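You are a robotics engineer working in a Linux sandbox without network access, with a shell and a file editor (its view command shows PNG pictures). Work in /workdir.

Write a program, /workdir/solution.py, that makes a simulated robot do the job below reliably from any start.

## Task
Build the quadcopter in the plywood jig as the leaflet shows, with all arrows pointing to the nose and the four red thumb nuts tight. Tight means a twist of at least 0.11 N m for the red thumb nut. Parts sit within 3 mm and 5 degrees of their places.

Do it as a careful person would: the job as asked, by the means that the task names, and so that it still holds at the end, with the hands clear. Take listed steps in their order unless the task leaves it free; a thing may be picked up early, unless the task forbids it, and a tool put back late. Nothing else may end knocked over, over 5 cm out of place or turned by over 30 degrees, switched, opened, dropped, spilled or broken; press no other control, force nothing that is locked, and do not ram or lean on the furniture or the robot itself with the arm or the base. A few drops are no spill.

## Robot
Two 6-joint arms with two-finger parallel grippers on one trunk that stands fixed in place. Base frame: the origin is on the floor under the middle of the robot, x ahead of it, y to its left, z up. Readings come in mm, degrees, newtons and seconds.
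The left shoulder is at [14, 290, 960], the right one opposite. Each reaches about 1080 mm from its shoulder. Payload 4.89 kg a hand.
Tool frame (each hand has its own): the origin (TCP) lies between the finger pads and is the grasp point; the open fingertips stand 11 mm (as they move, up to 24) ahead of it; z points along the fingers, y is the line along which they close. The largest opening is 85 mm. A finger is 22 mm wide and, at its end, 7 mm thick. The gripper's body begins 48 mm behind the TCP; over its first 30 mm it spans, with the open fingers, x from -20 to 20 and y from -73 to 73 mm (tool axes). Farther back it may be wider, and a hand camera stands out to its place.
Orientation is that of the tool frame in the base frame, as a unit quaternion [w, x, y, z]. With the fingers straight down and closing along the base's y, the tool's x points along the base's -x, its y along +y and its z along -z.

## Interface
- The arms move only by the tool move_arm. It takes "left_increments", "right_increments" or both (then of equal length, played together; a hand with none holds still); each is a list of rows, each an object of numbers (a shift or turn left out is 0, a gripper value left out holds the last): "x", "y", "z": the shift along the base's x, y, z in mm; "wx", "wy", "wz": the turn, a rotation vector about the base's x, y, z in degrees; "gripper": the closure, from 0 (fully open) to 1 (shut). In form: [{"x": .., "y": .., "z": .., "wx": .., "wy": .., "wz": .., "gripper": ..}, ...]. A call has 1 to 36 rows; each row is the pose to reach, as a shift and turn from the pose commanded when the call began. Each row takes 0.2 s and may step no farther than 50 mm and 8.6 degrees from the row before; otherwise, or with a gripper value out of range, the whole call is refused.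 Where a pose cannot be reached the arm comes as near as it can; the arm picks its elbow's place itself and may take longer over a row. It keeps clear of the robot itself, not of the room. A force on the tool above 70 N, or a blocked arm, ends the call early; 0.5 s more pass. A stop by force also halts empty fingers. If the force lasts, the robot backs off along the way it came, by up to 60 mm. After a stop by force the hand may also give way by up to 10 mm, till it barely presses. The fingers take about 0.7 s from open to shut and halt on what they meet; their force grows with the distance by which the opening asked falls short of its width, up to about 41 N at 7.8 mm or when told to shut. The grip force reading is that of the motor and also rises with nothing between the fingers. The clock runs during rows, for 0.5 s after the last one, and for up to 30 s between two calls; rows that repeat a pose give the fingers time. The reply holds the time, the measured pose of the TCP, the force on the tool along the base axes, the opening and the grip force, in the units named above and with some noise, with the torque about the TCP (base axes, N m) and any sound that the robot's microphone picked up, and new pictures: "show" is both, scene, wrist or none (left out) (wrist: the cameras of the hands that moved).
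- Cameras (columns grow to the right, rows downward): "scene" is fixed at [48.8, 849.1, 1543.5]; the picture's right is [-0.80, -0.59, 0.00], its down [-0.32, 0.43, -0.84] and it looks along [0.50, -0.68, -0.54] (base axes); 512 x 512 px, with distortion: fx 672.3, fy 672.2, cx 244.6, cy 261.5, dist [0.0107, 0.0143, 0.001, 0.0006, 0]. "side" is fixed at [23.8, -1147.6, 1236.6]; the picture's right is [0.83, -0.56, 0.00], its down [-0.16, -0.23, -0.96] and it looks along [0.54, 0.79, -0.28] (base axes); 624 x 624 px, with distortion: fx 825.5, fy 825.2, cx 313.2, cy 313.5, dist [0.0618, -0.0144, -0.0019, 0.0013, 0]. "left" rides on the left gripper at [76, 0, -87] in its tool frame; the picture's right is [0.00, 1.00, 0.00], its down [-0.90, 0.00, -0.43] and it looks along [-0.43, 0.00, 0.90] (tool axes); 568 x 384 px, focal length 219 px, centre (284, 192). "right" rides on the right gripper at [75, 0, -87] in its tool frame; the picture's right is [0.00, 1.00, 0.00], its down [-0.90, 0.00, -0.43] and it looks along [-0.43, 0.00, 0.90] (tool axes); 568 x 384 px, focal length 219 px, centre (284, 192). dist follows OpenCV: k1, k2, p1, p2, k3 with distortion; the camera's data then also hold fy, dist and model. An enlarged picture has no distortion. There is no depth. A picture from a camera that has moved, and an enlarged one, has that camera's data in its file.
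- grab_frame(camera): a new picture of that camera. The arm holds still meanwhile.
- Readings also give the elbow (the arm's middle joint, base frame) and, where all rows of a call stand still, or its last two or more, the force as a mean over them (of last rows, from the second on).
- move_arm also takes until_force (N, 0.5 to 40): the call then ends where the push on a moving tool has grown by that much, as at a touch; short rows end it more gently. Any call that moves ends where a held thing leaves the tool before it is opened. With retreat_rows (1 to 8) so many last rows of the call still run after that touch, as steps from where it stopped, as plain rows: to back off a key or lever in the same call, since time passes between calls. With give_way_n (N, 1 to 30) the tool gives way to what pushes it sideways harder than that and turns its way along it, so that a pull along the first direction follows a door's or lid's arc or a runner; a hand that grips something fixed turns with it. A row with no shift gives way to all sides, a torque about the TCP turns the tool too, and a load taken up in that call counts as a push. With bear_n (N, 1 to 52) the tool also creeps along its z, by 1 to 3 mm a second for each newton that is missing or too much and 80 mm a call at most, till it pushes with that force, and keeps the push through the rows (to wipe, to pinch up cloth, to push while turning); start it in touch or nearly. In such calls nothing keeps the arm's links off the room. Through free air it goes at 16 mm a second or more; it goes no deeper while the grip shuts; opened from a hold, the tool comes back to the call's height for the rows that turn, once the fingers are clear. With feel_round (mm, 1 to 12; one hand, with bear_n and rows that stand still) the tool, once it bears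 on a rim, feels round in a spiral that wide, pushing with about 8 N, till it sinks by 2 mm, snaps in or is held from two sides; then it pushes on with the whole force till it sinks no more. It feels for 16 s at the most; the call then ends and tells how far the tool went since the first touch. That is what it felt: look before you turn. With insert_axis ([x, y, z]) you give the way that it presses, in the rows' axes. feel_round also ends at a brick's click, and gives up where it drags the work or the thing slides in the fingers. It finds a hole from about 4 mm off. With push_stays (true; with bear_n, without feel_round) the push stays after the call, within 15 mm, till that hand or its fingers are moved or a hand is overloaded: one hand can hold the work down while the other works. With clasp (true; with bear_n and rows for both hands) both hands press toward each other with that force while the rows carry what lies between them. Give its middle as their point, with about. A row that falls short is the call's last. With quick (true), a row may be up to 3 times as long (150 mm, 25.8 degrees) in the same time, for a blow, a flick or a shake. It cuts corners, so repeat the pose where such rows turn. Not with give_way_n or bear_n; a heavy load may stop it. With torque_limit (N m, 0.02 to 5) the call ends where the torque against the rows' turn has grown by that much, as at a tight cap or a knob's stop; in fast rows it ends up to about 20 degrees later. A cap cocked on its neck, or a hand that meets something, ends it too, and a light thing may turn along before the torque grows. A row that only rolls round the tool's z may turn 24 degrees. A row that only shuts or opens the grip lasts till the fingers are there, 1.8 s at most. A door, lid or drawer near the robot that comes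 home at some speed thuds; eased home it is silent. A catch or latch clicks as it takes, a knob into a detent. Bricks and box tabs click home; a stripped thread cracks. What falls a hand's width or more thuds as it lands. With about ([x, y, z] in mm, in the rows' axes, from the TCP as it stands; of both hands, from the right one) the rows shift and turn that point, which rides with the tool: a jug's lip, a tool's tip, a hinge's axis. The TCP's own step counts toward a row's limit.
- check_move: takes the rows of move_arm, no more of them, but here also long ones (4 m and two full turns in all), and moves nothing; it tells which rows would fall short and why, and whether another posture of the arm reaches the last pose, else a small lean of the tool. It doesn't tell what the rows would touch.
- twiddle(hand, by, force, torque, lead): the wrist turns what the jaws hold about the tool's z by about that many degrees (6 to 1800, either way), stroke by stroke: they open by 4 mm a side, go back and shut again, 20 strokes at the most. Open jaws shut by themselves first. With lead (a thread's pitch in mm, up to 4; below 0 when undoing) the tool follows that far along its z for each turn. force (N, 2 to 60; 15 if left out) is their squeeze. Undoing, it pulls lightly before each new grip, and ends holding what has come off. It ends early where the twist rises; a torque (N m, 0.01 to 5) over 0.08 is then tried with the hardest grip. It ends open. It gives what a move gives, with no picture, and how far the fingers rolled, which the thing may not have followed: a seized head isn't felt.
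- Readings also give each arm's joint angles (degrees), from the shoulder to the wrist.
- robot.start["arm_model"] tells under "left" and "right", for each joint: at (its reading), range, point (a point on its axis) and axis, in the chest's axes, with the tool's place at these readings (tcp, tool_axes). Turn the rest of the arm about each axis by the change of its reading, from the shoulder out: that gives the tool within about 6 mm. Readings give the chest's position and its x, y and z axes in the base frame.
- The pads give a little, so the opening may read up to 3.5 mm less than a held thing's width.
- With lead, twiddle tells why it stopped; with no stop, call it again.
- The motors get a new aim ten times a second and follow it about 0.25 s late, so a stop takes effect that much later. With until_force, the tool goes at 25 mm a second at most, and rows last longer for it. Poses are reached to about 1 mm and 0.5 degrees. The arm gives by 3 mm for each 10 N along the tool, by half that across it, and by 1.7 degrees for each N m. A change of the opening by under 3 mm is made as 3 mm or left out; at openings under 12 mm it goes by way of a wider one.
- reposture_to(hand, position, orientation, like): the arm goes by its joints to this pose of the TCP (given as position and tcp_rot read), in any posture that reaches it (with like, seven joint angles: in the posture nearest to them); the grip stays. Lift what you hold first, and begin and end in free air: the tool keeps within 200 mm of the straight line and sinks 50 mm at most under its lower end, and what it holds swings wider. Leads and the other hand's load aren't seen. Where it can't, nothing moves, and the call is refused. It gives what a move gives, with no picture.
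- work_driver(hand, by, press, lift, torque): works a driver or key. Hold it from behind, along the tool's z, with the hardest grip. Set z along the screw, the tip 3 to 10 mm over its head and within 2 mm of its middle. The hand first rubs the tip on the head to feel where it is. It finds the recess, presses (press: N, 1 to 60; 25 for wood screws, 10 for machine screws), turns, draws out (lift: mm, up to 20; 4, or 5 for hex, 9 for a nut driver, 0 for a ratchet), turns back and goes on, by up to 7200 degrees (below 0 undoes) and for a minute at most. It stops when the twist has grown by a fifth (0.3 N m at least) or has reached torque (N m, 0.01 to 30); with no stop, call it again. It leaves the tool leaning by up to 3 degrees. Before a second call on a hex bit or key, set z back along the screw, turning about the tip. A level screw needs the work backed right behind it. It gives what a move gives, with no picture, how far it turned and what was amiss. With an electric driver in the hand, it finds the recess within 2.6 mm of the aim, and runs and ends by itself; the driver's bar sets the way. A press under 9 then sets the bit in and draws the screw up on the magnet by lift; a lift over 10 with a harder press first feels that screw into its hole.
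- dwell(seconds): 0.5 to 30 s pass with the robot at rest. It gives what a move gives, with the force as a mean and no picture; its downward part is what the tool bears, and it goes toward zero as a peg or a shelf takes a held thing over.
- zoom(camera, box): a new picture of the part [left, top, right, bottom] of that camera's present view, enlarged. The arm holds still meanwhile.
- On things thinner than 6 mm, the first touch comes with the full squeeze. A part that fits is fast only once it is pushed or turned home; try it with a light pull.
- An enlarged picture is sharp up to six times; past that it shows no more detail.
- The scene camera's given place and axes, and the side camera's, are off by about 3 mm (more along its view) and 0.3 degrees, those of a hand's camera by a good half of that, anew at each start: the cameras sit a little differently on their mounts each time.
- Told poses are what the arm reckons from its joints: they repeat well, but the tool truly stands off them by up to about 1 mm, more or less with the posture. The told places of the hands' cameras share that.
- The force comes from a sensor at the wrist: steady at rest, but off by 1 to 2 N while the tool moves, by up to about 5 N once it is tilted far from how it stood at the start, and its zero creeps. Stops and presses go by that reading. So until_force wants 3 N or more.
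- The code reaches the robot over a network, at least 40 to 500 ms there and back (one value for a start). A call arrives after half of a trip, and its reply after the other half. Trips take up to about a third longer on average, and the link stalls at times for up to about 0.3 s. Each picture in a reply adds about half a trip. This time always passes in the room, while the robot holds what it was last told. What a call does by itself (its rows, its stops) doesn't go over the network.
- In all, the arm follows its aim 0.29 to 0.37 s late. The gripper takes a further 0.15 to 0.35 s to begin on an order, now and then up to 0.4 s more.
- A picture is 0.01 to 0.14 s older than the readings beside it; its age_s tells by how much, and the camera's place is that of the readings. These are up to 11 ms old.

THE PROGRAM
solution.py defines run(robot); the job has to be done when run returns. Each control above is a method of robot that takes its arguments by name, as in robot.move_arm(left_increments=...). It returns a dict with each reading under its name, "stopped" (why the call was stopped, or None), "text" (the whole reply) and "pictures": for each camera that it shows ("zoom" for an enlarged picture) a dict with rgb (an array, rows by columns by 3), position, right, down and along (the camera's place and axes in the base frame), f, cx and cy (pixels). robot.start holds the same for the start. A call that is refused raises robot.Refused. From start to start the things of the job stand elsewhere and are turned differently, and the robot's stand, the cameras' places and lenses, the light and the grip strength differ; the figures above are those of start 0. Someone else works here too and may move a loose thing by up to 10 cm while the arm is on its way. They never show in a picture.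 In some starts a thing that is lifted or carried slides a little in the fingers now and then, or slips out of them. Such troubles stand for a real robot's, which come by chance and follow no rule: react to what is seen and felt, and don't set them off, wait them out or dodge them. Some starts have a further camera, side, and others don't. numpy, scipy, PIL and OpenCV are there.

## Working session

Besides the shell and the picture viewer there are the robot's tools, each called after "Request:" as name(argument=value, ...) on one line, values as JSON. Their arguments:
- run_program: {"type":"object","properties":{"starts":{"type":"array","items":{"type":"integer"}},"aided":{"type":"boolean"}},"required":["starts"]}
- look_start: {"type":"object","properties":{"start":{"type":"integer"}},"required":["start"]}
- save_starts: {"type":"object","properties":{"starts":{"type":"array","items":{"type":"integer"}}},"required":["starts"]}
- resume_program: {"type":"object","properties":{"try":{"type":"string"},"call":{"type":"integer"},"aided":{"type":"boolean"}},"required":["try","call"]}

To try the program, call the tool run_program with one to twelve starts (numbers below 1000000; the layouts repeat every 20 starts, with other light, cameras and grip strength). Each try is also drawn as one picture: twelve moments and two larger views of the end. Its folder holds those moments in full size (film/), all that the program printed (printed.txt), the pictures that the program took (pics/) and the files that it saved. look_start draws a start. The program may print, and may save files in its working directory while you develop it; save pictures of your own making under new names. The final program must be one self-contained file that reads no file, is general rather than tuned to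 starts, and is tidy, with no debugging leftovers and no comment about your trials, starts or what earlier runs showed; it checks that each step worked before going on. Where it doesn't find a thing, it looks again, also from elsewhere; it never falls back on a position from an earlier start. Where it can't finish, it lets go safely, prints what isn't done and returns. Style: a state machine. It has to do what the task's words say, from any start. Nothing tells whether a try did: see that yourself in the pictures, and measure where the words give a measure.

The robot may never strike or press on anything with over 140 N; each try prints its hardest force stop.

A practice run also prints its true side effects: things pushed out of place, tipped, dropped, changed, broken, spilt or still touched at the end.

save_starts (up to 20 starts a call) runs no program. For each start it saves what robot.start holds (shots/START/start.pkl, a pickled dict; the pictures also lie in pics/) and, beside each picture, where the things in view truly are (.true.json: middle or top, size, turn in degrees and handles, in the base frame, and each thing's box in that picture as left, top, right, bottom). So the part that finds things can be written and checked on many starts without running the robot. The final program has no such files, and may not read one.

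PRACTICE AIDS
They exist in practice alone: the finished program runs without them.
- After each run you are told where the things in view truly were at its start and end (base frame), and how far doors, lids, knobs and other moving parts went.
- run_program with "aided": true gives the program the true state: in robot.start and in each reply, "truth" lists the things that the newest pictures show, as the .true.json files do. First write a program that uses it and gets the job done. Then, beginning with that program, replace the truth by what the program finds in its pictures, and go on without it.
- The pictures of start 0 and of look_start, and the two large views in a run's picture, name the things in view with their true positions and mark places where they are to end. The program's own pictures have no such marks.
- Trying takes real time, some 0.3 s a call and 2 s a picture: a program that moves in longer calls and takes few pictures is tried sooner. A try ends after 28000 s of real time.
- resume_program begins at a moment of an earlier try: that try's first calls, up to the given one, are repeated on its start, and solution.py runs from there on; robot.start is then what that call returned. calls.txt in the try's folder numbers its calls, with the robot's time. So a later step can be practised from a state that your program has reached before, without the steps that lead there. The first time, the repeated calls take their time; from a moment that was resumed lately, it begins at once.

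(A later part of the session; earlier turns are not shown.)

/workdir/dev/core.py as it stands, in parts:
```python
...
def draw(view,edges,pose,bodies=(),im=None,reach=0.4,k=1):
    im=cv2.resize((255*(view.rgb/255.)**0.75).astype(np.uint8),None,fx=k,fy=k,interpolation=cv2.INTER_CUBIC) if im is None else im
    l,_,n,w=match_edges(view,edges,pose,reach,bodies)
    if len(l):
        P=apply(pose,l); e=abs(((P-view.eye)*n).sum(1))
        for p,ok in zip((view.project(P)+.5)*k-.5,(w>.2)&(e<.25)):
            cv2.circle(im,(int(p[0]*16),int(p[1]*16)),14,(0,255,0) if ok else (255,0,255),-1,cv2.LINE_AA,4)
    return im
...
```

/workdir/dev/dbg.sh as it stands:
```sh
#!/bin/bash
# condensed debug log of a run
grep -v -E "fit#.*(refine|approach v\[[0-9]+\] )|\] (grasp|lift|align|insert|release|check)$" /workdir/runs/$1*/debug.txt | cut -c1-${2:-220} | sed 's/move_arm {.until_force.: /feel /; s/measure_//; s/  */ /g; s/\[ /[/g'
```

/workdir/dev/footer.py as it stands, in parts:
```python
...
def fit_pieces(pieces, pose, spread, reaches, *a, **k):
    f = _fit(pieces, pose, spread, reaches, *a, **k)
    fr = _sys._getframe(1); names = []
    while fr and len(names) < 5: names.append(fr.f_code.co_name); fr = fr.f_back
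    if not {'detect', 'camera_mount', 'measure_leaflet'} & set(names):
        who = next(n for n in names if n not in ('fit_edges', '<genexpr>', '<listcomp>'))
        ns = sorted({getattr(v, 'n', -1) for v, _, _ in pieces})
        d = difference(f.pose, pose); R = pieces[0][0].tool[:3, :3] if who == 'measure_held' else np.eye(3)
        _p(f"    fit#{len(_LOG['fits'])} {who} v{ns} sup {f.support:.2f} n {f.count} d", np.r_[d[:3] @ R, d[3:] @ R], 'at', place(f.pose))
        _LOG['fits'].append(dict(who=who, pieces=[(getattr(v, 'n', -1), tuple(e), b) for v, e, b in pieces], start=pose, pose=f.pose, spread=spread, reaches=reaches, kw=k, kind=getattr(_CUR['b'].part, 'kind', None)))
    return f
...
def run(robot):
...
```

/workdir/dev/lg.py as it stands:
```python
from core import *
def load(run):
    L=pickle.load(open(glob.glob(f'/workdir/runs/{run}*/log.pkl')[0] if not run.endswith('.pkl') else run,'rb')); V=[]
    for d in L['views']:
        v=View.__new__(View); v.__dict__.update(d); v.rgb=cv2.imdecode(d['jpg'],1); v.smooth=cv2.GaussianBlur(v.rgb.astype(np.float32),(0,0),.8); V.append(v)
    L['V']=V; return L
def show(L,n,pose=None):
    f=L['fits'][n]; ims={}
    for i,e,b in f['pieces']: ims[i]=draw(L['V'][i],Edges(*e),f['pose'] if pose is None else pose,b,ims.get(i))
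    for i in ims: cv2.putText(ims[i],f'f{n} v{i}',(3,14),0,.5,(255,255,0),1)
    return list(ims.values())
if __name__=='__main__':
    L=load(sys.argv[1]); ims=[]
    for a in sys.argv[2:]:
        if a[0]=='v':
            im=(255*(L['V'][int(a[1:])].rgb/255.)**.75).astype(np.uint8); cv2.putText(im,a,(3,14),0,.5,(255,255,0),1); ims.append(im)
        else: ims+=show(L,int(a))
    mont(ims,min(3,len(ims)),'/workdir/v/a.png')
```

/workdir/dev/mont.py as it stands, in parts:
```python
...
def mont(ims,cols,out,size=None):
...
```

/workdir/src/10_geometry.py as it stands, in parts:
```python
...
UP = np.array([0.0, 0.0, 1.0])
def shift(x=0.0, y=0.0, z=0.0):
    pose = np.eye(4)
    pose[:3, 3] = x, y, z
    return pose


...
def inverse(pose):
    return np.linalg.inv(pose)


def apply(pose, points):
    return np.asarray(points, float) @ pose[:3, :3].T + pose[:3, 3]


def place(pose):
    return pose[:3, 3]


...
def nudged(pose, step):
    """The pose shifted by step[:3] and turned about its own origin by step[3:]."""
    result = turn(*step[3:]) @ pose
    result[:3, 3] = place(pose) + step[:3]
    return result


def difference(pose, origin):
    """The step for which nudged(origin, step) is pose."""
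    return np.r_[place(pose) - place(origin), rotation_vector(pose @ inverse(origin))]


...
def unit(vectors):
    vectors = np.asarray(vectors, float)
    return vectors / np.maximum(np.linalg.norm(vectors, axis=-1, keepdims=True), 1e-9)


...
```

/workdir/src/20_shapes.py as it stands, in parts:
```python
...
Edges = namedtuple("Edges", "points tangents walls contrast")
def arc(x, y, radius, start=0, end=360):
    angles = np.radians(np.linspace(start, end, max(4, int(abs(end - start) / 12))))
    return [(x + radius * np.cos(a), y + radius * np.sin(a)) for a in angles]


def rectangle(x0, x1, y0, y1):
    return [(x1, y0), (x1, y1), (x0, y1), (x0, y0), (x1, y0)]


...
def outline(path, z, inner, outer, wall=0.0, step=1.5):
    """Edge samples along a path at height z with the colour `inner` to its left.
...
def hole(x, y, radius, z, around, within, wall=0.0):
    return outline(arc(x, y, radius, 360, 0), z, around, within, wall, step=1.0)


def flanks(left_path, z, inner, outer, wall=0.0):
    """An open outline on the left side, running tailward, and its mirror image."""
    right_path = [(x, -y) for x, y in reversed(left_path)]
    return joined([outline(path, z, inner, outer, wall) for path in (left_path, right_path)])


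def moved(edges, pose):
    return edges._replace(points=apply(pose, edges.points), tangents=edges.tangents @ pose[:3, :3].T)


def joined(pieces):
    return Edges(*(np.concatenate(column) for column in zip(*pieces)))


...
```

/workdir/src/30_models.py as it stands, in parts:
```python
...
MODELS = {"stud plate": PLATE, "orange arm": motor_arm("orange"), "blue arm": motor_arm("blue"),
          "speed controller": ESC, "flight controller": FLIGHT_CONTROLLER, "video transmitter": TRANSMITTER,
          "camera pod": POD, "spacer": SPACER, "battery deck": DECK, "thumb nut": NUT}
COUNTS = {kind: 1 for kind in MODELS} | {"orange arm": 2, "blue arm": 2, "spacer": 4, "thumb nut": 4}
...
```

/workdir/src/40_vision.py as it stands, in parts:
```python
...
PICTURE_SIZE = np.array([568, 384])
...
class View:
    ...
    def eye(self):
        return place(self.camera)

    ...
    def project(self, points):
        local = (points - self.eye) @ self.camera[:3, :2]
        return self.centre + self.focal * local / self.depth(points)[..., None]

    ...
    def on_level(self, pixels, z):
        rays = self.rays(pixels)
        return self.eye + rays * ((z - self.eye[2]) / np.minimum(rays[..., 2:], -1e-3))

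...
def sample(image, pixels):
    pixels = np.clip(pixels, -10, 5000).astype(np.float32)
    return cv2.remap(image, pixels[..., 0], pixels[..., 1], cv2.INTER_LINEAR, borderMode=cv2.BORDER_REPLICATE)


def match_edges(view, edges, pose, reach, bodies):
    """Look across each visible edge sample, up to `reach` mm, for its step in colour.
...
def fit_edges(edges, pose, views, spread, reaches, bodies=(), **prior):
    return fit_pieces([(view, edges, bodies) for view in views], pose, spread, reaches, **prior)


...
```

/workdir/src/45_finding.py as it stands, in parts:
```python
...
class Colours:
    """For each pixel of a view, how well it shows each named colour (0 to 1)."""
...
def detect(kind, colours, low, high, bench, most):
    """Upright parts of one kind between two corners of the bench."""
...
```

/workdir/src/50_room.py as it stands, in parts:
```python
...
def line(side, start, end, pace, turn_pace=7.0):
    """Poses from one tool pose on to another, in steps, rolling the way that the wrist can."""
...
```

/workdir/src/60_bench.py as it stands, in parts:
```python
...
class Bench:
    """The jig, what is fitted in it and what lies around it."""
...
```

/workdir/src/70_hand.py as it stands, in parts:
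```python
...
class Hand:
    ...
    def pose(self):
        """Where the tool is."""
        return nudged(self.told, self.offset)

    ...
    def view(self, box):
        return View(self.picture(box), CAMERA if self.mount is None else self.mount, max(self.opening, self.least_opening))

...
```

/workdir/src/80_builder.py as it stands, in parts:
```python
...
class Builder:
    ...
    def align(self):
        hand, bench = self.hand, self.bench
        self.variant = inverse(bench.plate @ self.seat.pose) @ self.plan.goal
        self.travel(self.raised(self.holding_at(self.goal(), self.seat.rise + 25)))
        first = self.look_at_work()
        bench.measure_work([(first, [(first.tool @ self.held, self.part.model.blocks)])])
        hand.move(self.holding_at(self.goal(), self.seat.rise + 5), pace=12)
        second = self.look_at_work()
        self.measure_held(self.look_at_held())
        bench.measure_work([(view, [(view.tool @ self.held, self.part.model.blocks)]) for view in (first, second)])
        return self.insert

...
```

View /workdir/v/a.png

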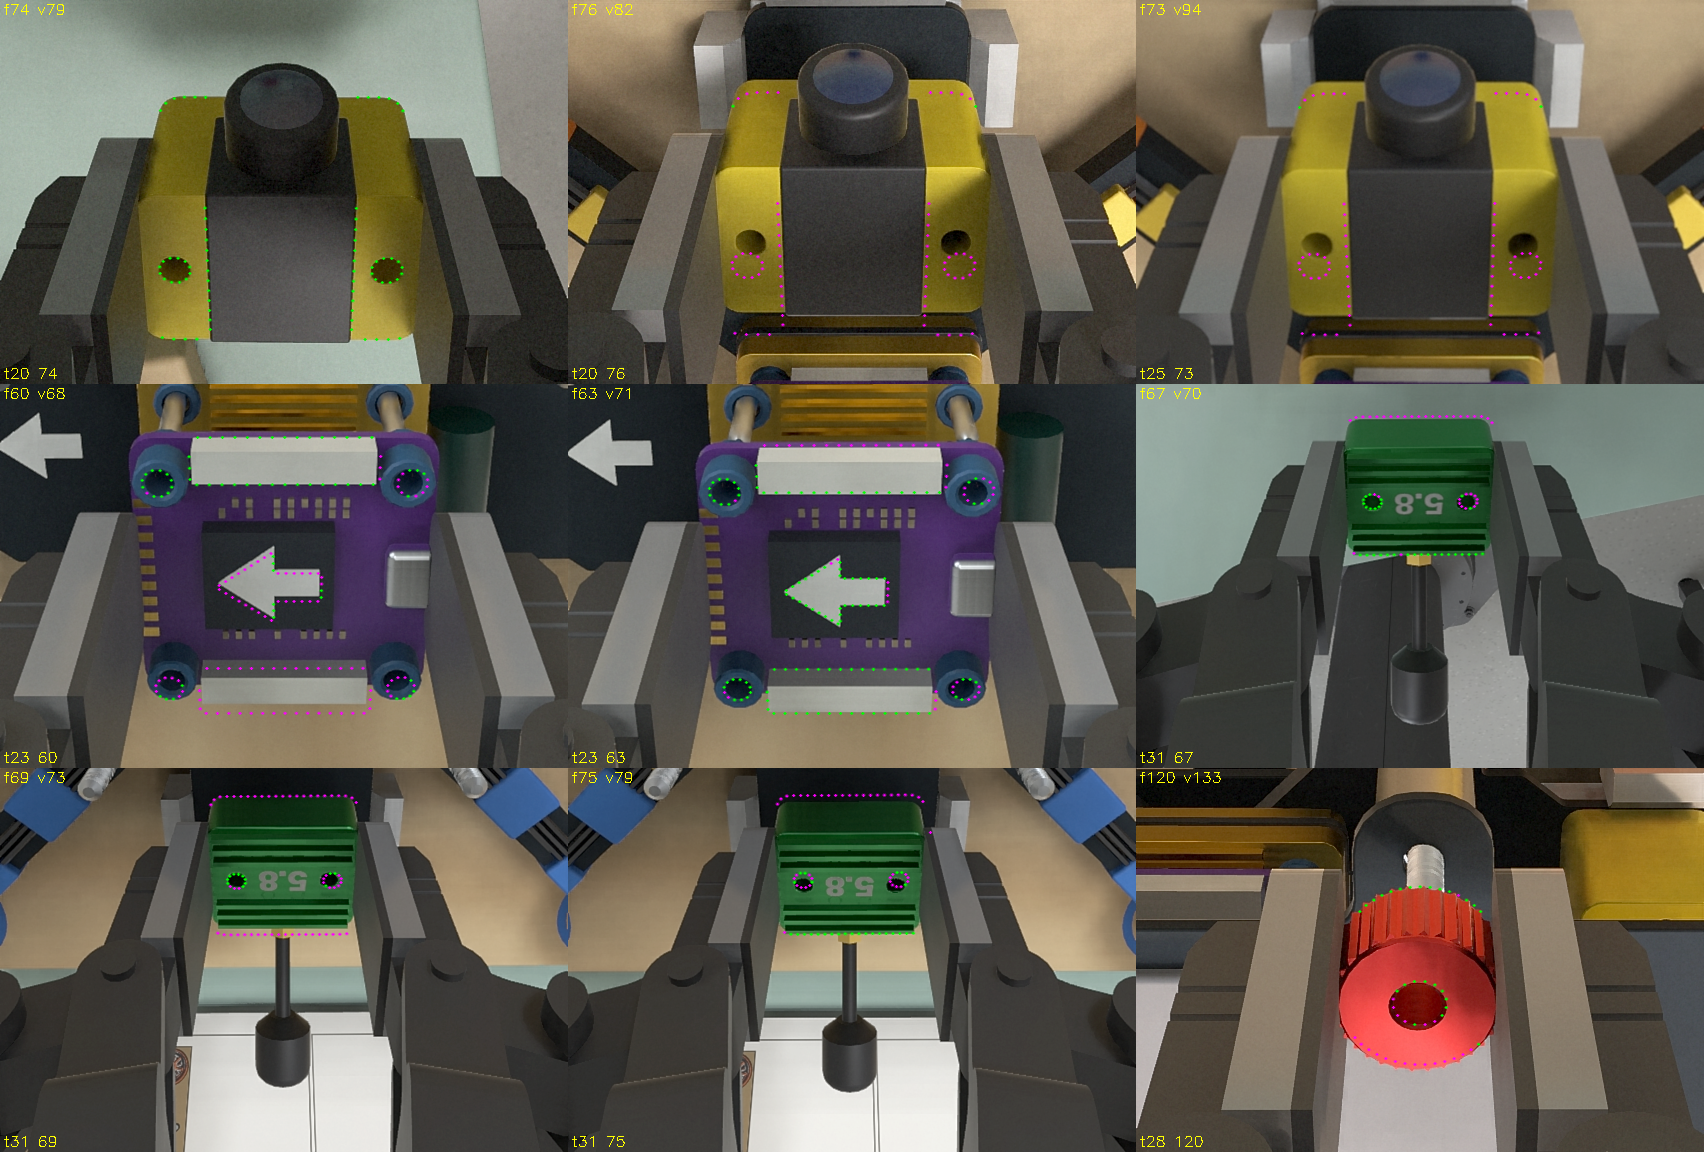

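```bash
cd /workdir/dev && cat > t34.py <<'E'
from lg import *
import resource,cProfile,pstats
L=load('018_start24'); V=[v for v in L['V'] if v.state=='survey']; st=L['states'][0]
print(len(V),resource.getrusage(0).ru_maxrss//1024)
B=Bench(st['jig']); keep=[]
def go():
    for i in range(0,len(V),2):
        colours=[Colours(v) for v in V[i:i+2]]
        frame = [(0, 0), (PICTURE_SIZE[0], 0), (0, PICTURE_SIZE[1]), PICTURE_SIZE]
        seen = np.concatenate([shades.view.on_level(frame, B.level)[:, :2] for shades in colours])
        t=time.process_time()
        r=[detect(k,colours,seen.min(0),seen.max(0),B,COUNTS[k]+(4 if k=='spacer' else 1)) for k in MODELS]
        keep.append(colours)
        print(np.ptp(seen,axis=0).round(),round(time.process_time()-t,1),resource.getrusage(0).ru_maxrss//1024,len(colours[0].maps))
cProfile.run('go()','/tmp/p'); pstats.Stats('/tmp/p').sort_stats('tottime').print_stats(10)
E
python t34.py | cut -c1-150
```

```text
14 246
[263. 825.] 1.6 293 18
[263. 825.] 1.7 332 18
[285. 914.] 1.8 374 18
[264. 826.] 1.7 407 18
[263. 822.] 1.8 446 18
[263. 821.] 1.6 484 18
[305. 978.] 1.7 527 18
Fri Dec 25 17:27:00 2026    /tmp/p

         3927286 function calls (3925682 primitive calls) in 12.425 seconds

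   Ordered by: internal time
   List reduced from 283 to 10 due to restriction <10>

   ncalls  tottime  percall  cumtime  percall filename:lineno(function)
    97380    2.001    0.000    3.737    0.000 {built-in method builtins.sum}
  1124522    1.580    0.000    1.580    0.000 /workdir/src/45_finding.py:97(<genexpr>)
    50213    1.113    0.000    1.113    0.000 {method 'reduce' of 'numpy.ufunc' objects}
     2282    0.884    0.000    0.884    0.000 {GaussianBlur}
      287    0.880    0.003    9.706    0.034 /workdir/src/45_finding.py:81(match_looks)
   100303    0.676    0.000    0.885    0.000 /workdir/src/10_geometry.py:25(turn)
     8326    0.619    0.000    0.925    0.000 /workdir/src/40_vision.py:32(project)
     8754    0.519    0.000    0.519    0.000 {remap}
   107413    0.388    0.000    0.408    0.000 /workdir/src/10_geometry.py:40(apply)
     9330    0.297    0.000    0.304    0.000 /workdir/src/40_vision.py:29(depth)
```

```bash
cd /workdir && dev/dbg.sh 018_start22 190 | sed -n '/fit#3[2-9]/,/speed controller to/p' | head -48; grep "==" runs/018_start24/debug.txt | cut -c1-150
```

```text
[102 206] fit#32 held v[43] sup 0.86 n 132 d [-0.03 0.17 -0.01 0.01 -0.1 -0.05] at [897.9 466.59 787.88]
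[104 214] fit#33 work v[44] sup 0.73 n 437 d [0.1 -0.06 0.15 -0. 0. -0.04] at [785.33 128.98 760.29]
[107 216] fit#34 held v[46] sup 0.78 n 130 d [-0.19 0.04 -0.01 0.01 0.09 -0.03] at [785.37 128.9 814.69]
[107 216] fit#35 work v[44, 45] sup 0.74 n 827 d [-0.03 -0.03 -0.03 0. 0. -0.02] at [785.3 128.95 760.26]
[108 224] feel 5} pos [843.0, 186.9, 784.1] F [0.6, 0.2, 0.7] T [-0.07, 0.07, -0.02] w 13.6 | stopped in row 32 32
[108 224] SHORT blue arm [0.07 -0.25 0.93 -0.12 0.06 0.27] rise 46.5
[111 228] fit#36 check v[47] sup 0.67 n 211 d [0.37 0.29 0.09 0. -0.07 0.13] at [785.67 129.25 762.84]
[111 228] == orange arm to [0. 0. 2.5] left tilt 0 open 28.2 cost 2.4 score 0.93 [167. -208. 9.]
[115 235] fit#38 approach v[48, 49] sup 0.91 n 426 d [0.1 0.08 0.16 0.5 -0.18 -0.01] at [589.99 421.19 738.98]
[116 240] feel 5} pos [615.3, 347.7, 770.8] F [-0.4, -0.4, 0.0] T [0.04, -0.05, 0.01] w 28.4 | 14
[117 241] width 13.6 [-0.4 -0.7 -0.3]
[119 243] fit#40 held v[50] sup 0.90 n 129 d [0.19 0.19 -0.01 0.01 -0.17 -0.09] at [589.76 421.67 768.76]
[122 253] fit#41 work v[51] sup 0.69 n 582 d [-0.01 -0.05 0.12 0. -0. 0.03] at [785.29 128.9 760.38]
[125 255] fit#42 held v[53] sup 0.74 n 129 d [-0.35 0.09 -0.02 0. 0.66 -0.02] at [785.34 129.37 814.43]
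[125 255] fit#43 work v[51, 52] sup 0.71 n 1112 d [0.08 -0.03 0.01 -0. 0. 0.02] at [785.36 128.88 760.38]
[126 259] feel 5} pos [729.0, 186.9, 832.2] F [-1.0, 0.1, 0.2] T [-0.02, -0.07, 0.0] w 13.6 | stopped in row 12 31
[126 259] SHORT orange arm [0.14 -0.04 43.34 0.08 -0.21 -0.1 ] rise 46.5
[127 261] feel 10} pos [729.0, 186.9, 831.2] F [0.1, -0.3, -1.1] T [0.0, -0.01, -0.02] w 13.6 | stopped in row 7 ( 24
[127 261] SHORT orange arm [0.14 -0.04 42.34 0.08 -0.21 -0.1 ] rise 46.5
[130 264] fit#44 work v[54] sup 0.68 n 585 d [0.27 -0.22 0.06 0. 0. -0.01] at [785.64 128.66 760.44]
[133 266] fit#45 held v[56] sup 0.76 n 129 d [-0.32 0.04 -0.03 -0. 0.35 -0.01] at [785.29 129.26 814.9 ]
[133 266] fit#46 work v[54, 55] sup 0.65 n 1113 d [-0.15 0.3 0.43 0.01 -0. 0.02] at [785.49 128.95 760.87]
[134 271] feel 5} pos [729.4, 186.3, 832.7] F [-1.0, 0.4, 0.8] T [0.02, 0.05, 0.0] w 13.6 | stopped in row 14 32
[134 271] SHORT orange arm [-0.28 -0.01 43.17 0.09 0.19 0.05] rise 46.5
[135 273] feel 10} pos [729.3, 186.5, 832.2] F [0.4, 0.5, -0.7] T [-0.11, 0.03, -0.01] w 13.6 | stopped in row 7 ( 24
[135 273] SHORT orange arm [-0.2 0.06 43.33 -0.2 -0.19 0.05] rise 46.5
[138 276] fit#47 work v[57] sup 0.66 n 577 d [-0.03 -0.32 -0.58 0. 0. -0.02] at [785.45 128.64 760.28]
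[141 278] fit#48 held v[59] sup 0.71 n 130 d [-0.14 -0.01 -0.02 -0. 0.21 -0.02] at [784.75 128.93 813.47]
[141 278] fit#49 work v[57, 58] sup 0.68 n 1100 d [0. 0.09 -0.01 0. 0. 0.03] at [785.45 128.73 760.27]
[142 283] feel 5} pos [729.2, 186.1, 832.5] F [-1.5, 1.5, 1.2] T [-0.09, -0.11, 0.01] w 13.6 | stopped in row 14 33
[142 283] SHORT orange arm [-0.21 -0.3 43.81 -0.09 0.18 -0.02] rise 46.5
[143 289] feel 10} pos [729.3, 186.5, 788.5] F [-1.1, -0.2, 7.6] T [0.21, 0.27, 0.04] w 13.6 | 25
[143 289] SHORT orange arm [-0.03 0.44 -0.73 0.43 0.22 0.09] rise 46.5
[146 293] fit#50 check v[60] sup 0.76 n 209 d [-0.25 0.42 0.23 0.13 0.11 -0.27] at [785.02 129.15 762.39]
[146 293] == speed controller to [0. 0. 8.5] left tilt 10 open 56 cost 9.6 score 0.92 [59. 200. -6.]
[ 30   40] == stud plate to [0. 0. 0.] right tilt 0 open 82 cost 0.2 score 0.95 [-19. 178.  26.]
[ 47   76] == blue arm to [0.  0.  2.5] left tilt -10 open 28.2 cost 5.4 score 0.88 [ -63. -270.   18.]
[ 65  118] == blue arm to [0.  0.  2.5] left tilt 0 open 28.2 cost 1.7 score 0.83 [  66. -276.   18.]
[ 82  155] == orange arm to [0.  0.  2.5] left tilt 0 open 28.2 cost 0.9 score 0.85 [   3. -272.   20.]
```

```bash
cd /workdir/dev && cat > t35.py <<'E'
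from lg import *
def wide(view,kind,pose,edges=None):
    edges=edges or MODELS[kind].edges
    tool=view.tool
    g=apply(inverse(pose),apply(tool,[0,0,15])); E=moved(edges,shift(*-g)); P=pose@shift(*g)
    y=tool[:3,1]; x=unit(np.cross(y,UP)); axes=np.c_[x,y,np.cross(x,y)]
    best=[]
    for dz in (0,-2,-4,-6,-8):
        for a in (0,-5,5):
            f=fit_edges(E,nudged(P,np.r_[0,0,dz,a*y]),[view],(1.5,.3,4,.2,5,.3),(1.5,1,.6,.4,.3),expected=P,axes=axes)
            best.append(f)
    f=max(best,key=lambda f:f.support*f.count); d=difference(f.pose,P)
    return f,np.r_[d[:3]@axes,d[3:]@axes]
if __name__=='__main__':
  rows=collections.defaultdict(list) if 0 else {}
  for r in sys.argv[1:]:
    L=load(r); first=None
    for n,f in enumerate(L['fits']):
        if f['who']!='measure_held': continue
        v=L['V'][f['pieces'][0][0]]
        if v.state=='lift': held=inverse(v.tool)@f['start']
        w,d=wide(v,f['kind'],v.tool@held)
        rows.setdefault(f['kind'].replace('orange ','').replace('blue ',''),[]).append((r[-2:],n,v.state,w.support,d))
  for k,R in rows.items():
    D=np.array([x[4] for x in R]); m=np.median(D,0); s=1.48*np.median(abs(D-m),0)
    print(k,len(R),'med',m[[0,2,4]],'sd',s[[0,2,4]],'sup',np.percentile([x[3] for x in R],[5,50]))
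    for x in R:
        e=x[4]-m
        if abs(e[0])>.7 or abs(e[2])>1.0 or abs(e[4])>1.8: print('     ',x[:3],round(x[3],2),e[[0,2,4]])
E
python t35.py 018_start2{0,2,3,4,5,8} 018_start31
```

```text
stud plate 15 med [ 0.03 -0.1   0.01] sd [0.25 0.2  0.26] sup [0.88 0.93]
      ('22', 7, 'align') 0.89 [ 0.74 -0.55 -2.06]
arm 57 med [ 0.19 -0.17 -0.07] sd [0.45 0.61 0.42] sup [0.75 0.84]
      ('22', 48, 'align') 0.78 [ 0.8  -0.51  2.18]
      ('23', 35, 'align') 0.76 [ 0.94 -0.96 -0.56]
      ('23', 43, 'align') 0.8 [ 0.44 -0.55  2.34]
      ('24', 13, 'lift') 0.89 [-1.05  0.82  0.14]
      ('25', 15, 'align') 0.78 [ 0.86 -1.7   2.63]
      ('28', 39, 'align') 0.72 [ 0.53 -0.39  5.91]
      ('31', 15, 'align') 0.81 [ 0.59 -1.23 -0.47]
      ('31', 31, 'align') 0.78 [ 0.06  0.69 -2.53]
speed controller 12 med [ 0.11 -0.05 -0.25] sd [0.24 0.16 0.41] sup [0.81 0.86]
flight controller 15 med [0.21 0.14 0.08] sd [0.16 0.18 0.11] sup [0.86 0.97]
      ('23', 60, 'align') 1.0 [-0.73 -2.65  0.64]
      ('23', 63, 'align') 1.0 [-0.81 -2.6   0.65]
      ('23', 66, 'align') 1.0 [-0.77 -2.51  0.78]
video transmitter 12 med [-0.04  0.32  0.11] sd [0.46 0.68 1.16] sup [0.55 0.78]
      ('22', 73, 'lift') 1.0 [-0.37  1.09 -0.39]
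      ('31', 67, 'lift') 0.89 [ 1.77 -0.44  6.73]
      ('31', 69, 'align') 0.55 [ 0.36 -0.58  4.98]
      ('31', 72, 'align') 0.55 [ 0.35 -0.59  4.95]
      ('31', 75, 'align') 0.54 [ 0.27 -0.83  3.91]
camera pod 12 med [-0.31 -1.94 -0.35] sd [0.36 2.48 1.09] sup [1. 1.]
      ('20', 74, 'lift') 1.0 [0.52 2.06 0.47]
      ('20', 76, 'align') 1.0 [ 0.03 -1.67 -1.15]
      ('20', 79, 'align') 1.0 [-0.03 -1.6  -1.28]
      ('20', 82, 'align') 1.0 [-0.05 -1.56 -1.24]
      ('22', 81, 'lift') 1.0 [0.69 1.69 0.7 ]
      ('22', 83, 'align') 1.0 [0.7  1.56 0.95]
      ('25', 71, 'lift') 1.0 [-0.06  1.95  0.4 ]
      ('25', 73, 'align') 1.0 [-0.25 -1.69 -0.48]
      ('25', 76, 'align') 1.0 [-0.28 -1.66 -0.42]
      ('25', 79, 'align') 1.0 [-0.22 -1.77 -0.4 ]
      ('28', 70, 'lift') 1.0 [0.35 1.57 0.77]
      ('28', 72, 'align') 1.0 [0.24 1.75 1.02]
spacer 16 med [-0.09  0.24 -0.88] sd [0.07 0.28 0.47] sup [0.79 0.95]
      ('22', 113, 'lift') 0.79 [0.26 0.23 1.9 ]
battery deck 4 med [-0.12  0.36 -0.03] sd [0.02 0.04 0.07] sup [0.87 0.92]
thumb nut 17 med [ 0.06  0.22 -0.24] sd [0.13 0.38 0.38] sup [0.85 0.93]
      ('22', 131, 'align') 1.0 [-0.16  1.21 -0.54]
      ('28', 120, 'align') 0.93 [ 0.36  1.86 -0.25]
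      ('28', 144, 'align') 0.98 [ 0.2   1.45 -0.28]
```

```bash
cd /workdir/dev && cat > t36.py <<'E'
from lg import *
ims=[]
for r,n in (('018_start22',40),('018_start22',42),('018_start28',39),('018_start25',15)):
    L=load(r); f=L['fits'][n]; v=L['V'][f['pieces'][0][0]]
    im=draw(v,Edges(*f['pieces'][0][1]),f['pose'],k=3,im=cv2.resize((255*(v.rgb/255.)**0.55).astype(np.uint8),None,fx=3,fy=3,interpolation=cv2.INTER_CUBIC))
    p=view=v.project(apply(f['pose'],[[45.25,0,5.8]]))[0]*3; cv2.drawMarker(im,tuple(int(x) for x in p),(255,255,0),0,8)
    c=int(p[0]); ims.append(im[:,max(0,c-200):c+200])
cv2.imwrite('../v/a.png',np.hstack(ims)[...,::-1])
E
python t36.py
```

```text
(no output)
```

View /workdir/v/a.png

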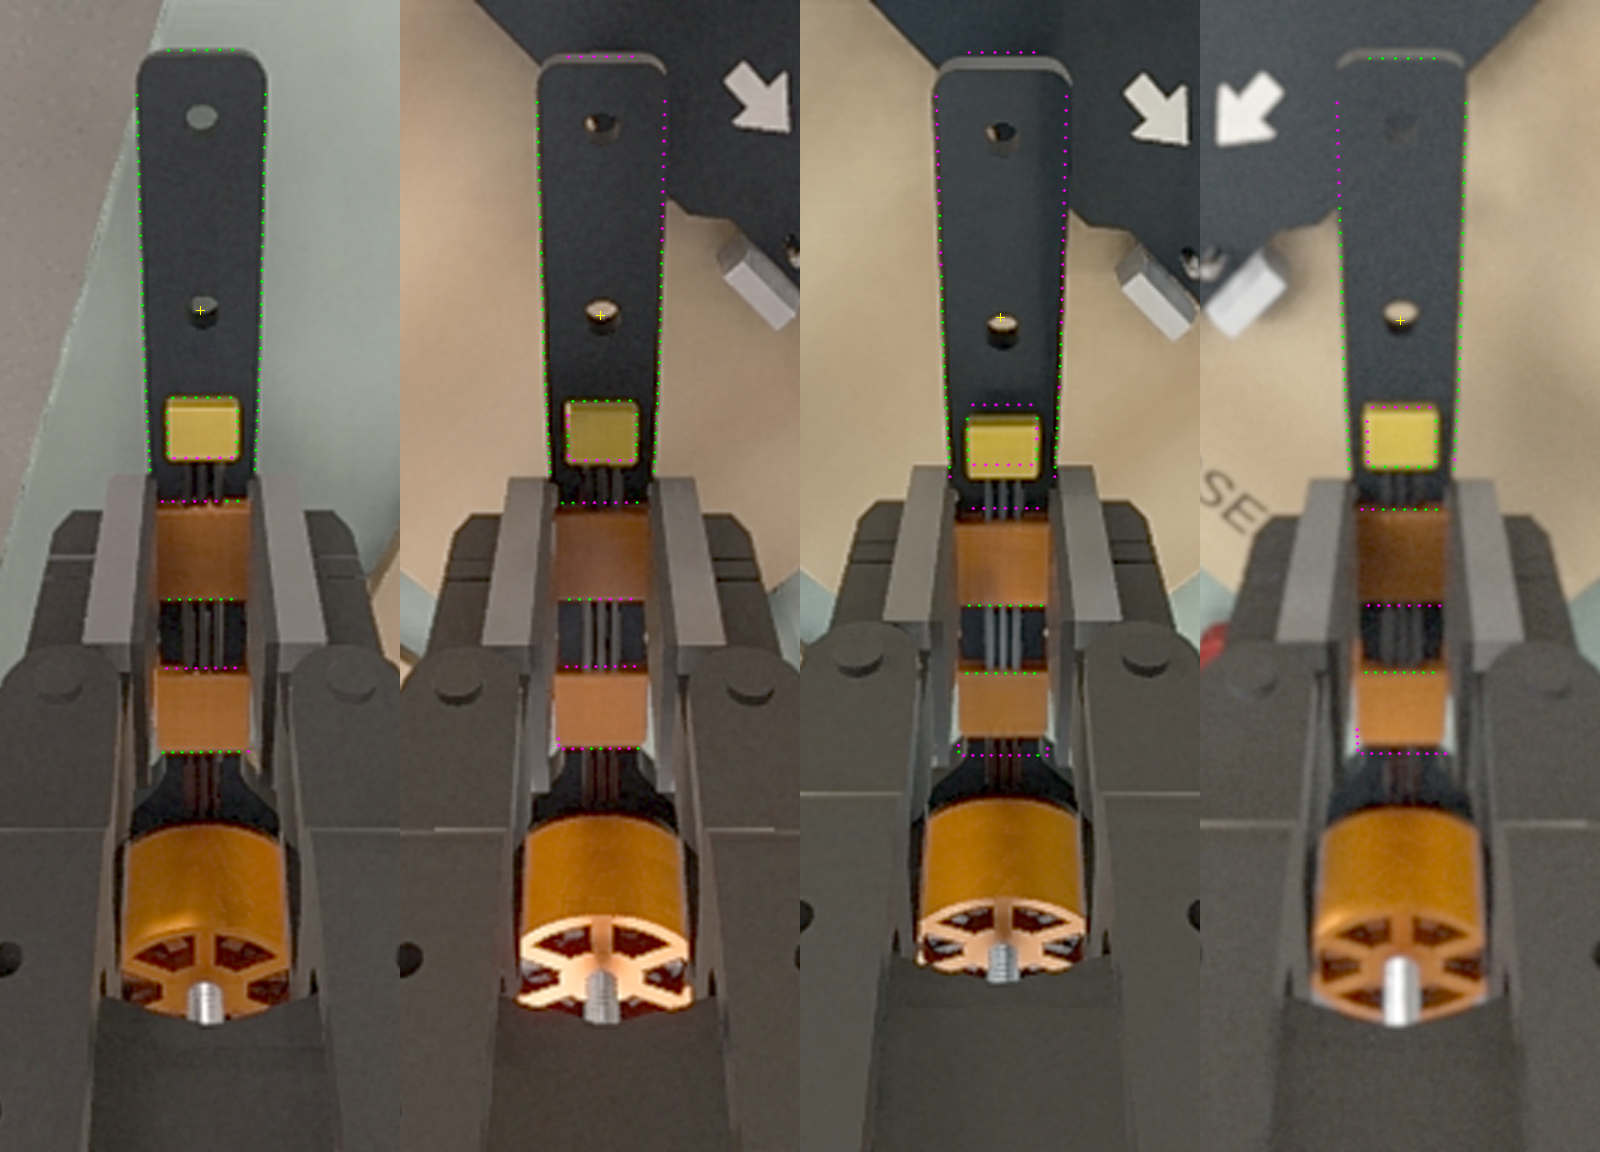

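```bash
cd /workdir/dev && cat > tune.py <<'E'
from lg import *
from scipy.spatial import cKDTree
RUNS=['018_start2'+s for s in '023458']+['018_start31','016']
def cases(kinds,whos=('approach','measure_held','check'),runs=RUNS,minsup=.6):
    out=[]
    for r in runs:
        L=load(r)
        for n,f in enumerate(L['fits']):
            if f['kind'] in kinds and f['who'] in whos and not (f['who']=='approach' and len(f['pieces'])==1):
                V=[L['V'][i] for i,_,_ in f['pieces']]
                if f['who']=='measure_held' and V[0].state!='lift': continue
                out.append(dict(tag=(r[-2:],n,f['who']),kind=f['kind'],pose=f['pose'],start=f['pose'],views=V,spread=f['spread'],axes=f['kw'].get('axes',np.eye(3)),bodies=f['pieces'][0][2]))
        del L
    return out
def tune(make,P,C,its=(1,.7,.5,.4,.4,.3),sigma=.5):
    names=list(P); x=np.array([P[k] for k in names],float); x0=x.copy()
    for reach in its:
        H=np.eye(len(x))/sigma**2*30; g=-(x-x0)/sigma**2*30; cache={}
        for c in C:
            k=c['kind']
            if k not in cache:
                E=make(k,**dict(zip(names,x))); D=[]
                for i in range(len(x)):
                    E2=make(k,**dict(zip(names,x+1e-5*np.eye(len(x))[i])))
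                    both=lambda e:np.r_[e.points,e.points-np.outer(e.walls,UP)]
                    D.append((both(E2)-both(E))/1e-5)
                cache[k]=E,np.array(D),cKDTree(both(E))
            E,D,tree=cache[k]
            f=fit_edges(E,c['pose'],c['views'],c['spread'],(reach,reach),c['bodies'],expected=c['start'],axes=c['axes']); c['pose']=f.pose; c['sup']=f.support
            local,eyes,normals,w=(np.concatenate(q) for q in zip(*[match_edges(v,E,f.pose,reach,c['bodies']) for v in c['views']]))
            if len(w)<8: continue
            idx=tree.query(local)[1]; pts=apply(f.pose,local); e=((pts-eyes)*normals).sum(1)
            A=np.c_[normals,np.radians(np.cross(pts-place(f.pose),normals))]
            B=np.einsum('pnk,nk->np',D[:,idx],normals@f.pose[:3,:3]); t=w/(1+(e/(.4*reach))**2)**2/.4**2
            fr=np.kron(np.eye(2),c['axes']); K=fr@np.diag(1/np.array(c['spread'],float)**2)@fr.T
            AA=A.T@(A*t[:,None])+K; AB=A.T@(B*t[:,None]); ra=-A.T@(t*e)-K@difference(f.pose,c['start'])
            H+=B.T@(B*t[:,None])-AB.T@np.linalg.solve(AA,AB); g+=-B.T@(t*e)-AB.T@np.linalg.solve(AA,ra)
        x+=np.linalg.solve(H,g)
    out=dict(zip(names,x.round(2).tolist())); print(out)
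    for who in ('approach','measure_held','check'): print(who,np.percentile([c['sup'] for c in C if c['tag'][2]==who] or [0],[0,20,50,100]))
    return out
def sheet(make,P,C,k=1):
    mont([draw(c['views'][-1],make(c['kind'],**P),c['pose'],c['bodies']) for c in C],3,'/workdir/v/a.png')
E
cat > t37.py <<'E'
from tune import *
def arm(kind,top,w0,w1,w2,root,b0,b1,c0,c1,bw,bz,bwall,y0,y1,yw,yz,ywall,r1,r2,mr,mz):
    colour=kind.split()[0]
    sides=[flanks(path,top,"black","ground",top) for path in ([(102,w0),(90.5,w0+.25)],[(72,w1),(50,w2),(18,w2-.2)],[(root,4.5),(root,0)])]
    bands=[outline(rectangle(a,b,-bw,bw),bz,colour,"black",bwall) for a,b in ((b0,b1),(c0,c1))]
    return joined(sides+bands+[outline(rectangle(y0,y1,-yw,yw),yz,"yellow","black",ywall,step=1),outline(arc(150,0,mr),mz,colour,"grey",step=4),
       hole(21.57,0,r1,top,"black","ground",top),hole(45.25,0,r2,top,"black","ground",top)])
C=cases(('orange arm','blue arm'))
P=tune(arm,dict(top=5.8,w0=6.55,w1=7.1,w2=7.5,root=14.55,b0=73.35,b1=89,c0=103.4,c1=119,bw=7.1,bz=7.5,bwall=1.7,y0=57.3,y1=65,yw=4.5,yz=8.2,ywall=2.4,r1=1.8,r2=2.2,mr=15.9,mz=25.5),C,its=(1,1,.7,.7,.5,.5,.4,.4,.3,.3))
sheet(arm,P,C[3:9])
E
time python t37.py
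```

```text
{'top': 5.72, 'w0': 6.46, 'w1': 7.1, 'w2': 7.51, 'root': 14.5, 'b0': 73.41, 'b1': 88.95, 'c0': 103.47, 'c1': 118.93, 'bw': 7.19, 'bz': 7.6, 'bwall': 1.51, 'y0': 57.19, 'y1': 65.14, 'yw': 4.58, 'yz': 8.12, 'ywall': 2.46, 'r1': 1.85, 'r2': 2.19, 'mr': 15.98, 'mz': 25.54}
approach [0.77 0.8  0.85 0.94]
measure_held [0.82 0.86 0.89 0.92]
check [0.65 0.71 0.75 0.84]
real	0m15.474s
user	0m14.484s
sys	0m1.034s
```

View /workdir/v/a.png

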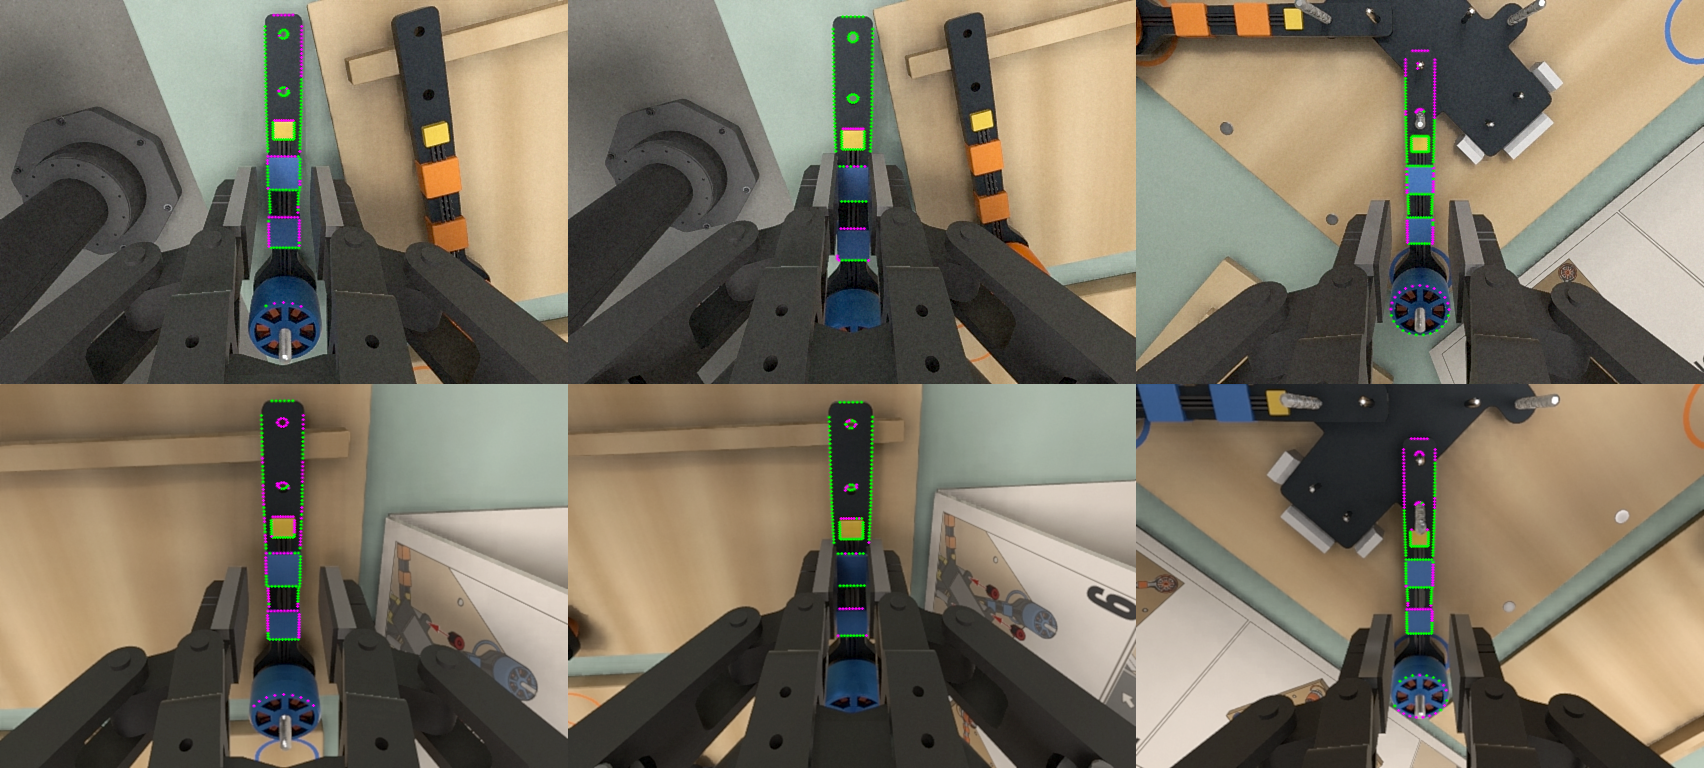

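```bash
cd /workdir/dev && cat > t38.py <<'E'
from tune import *
def rect(v,pose,z,x0,x1,y0,y1,k=12,g=.6):
    X,Y=np.meshgrid(np.arange(x1,x0,-1/k),np.arange(y1,y0,-1/k),indexing='ij')
    im=sample(v.rgb,v.project(apply(pose,np.stack([X,Y,0*X+z],-1)))); im=(255*(im/255.)**g).astype(np.uint8)
    for x in range(int(x0)+1,int(x1)+1):
        r=int((x1-x)*k); cv2.line(im,(0,r),(8 if x%5 else 16,r),(255,255,0),1)
        if x%5==0: cv2.putText(im,str(x),(18,r+4),0,.4,(255,255,0),1)
    return im
if __name__=='__main__':
  C=cases(('video transmitter',)); ims=[]
  for c in C:
    if c['tag'][2]=='approach' and len(ims)<4: ims+=[rect(v,c['pose'],11.4,-18,20,-18,18) for v in c['views']]
  ims2=[]
  for r in ('018_start22','018_start28'):
    L=load(r)
    for f in L['fits']:
        if f['who']=='measure_work' and f['kind'] in('camera pod','video transmitter') and len({p[0] for p in f['pieces']})==1:
            v=L['V'][f['pieces'][0][0]]; s=1 if f['kind']=='camera pod' else -1
            ims2.append(rect(v,f['pose'],2.5,62*s-19,62*s+19,-18,18,g=.5))
  cv2.imwrite('../v/a.png',np.vstack([np.hstack(ims),np.hstack(ims2[:4])])[...,::-1])
E
python t38.py; grep -h "check" ../runs/018_start*/debug.txt | grep fit | wc -l; for s in 20 22 25 28; do grep -E "==|check v" ../runs/018_start$s/debug.txt | grep -A1 -E "== (video|camera)" | grep check | cut -c20-120; done
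```

```text
73
70 check v[76] sup 0.50 n 94 d [-0.39 -0.04 -0.21 -0.01 -0.1   0.19] at [846.88 -20.73 761.81]
77 check v[98] sup 0.40 n 94 d [-1.1  -0.06 -0.29 -0.04  0.11  0.  ] at [845.86 128.66 763.35]
85 check v[105] sup 1.00 n 96 d [-0.31  0.04  0.37 -0.01  0.19 -0.03] at [722.6  128.82 763.58]
67 check v[88] sup 0.48 n 94 d [-0.77  0.22 -0.35 -0.1   0.17  0.32] at [846.19  30.9  762.46]
66 check v[85] sup 0.54 n 92 d [-0.19  0.43 -0.05 -0.06 -0.06  0.27] at [847.43 -19.15 762.17]
74 check v[92] sup 1.00 n 96 d [-0.46 -0.33  0.56  0.23  0.27 -0.13] at [723.13 -19.87 762.33]
```

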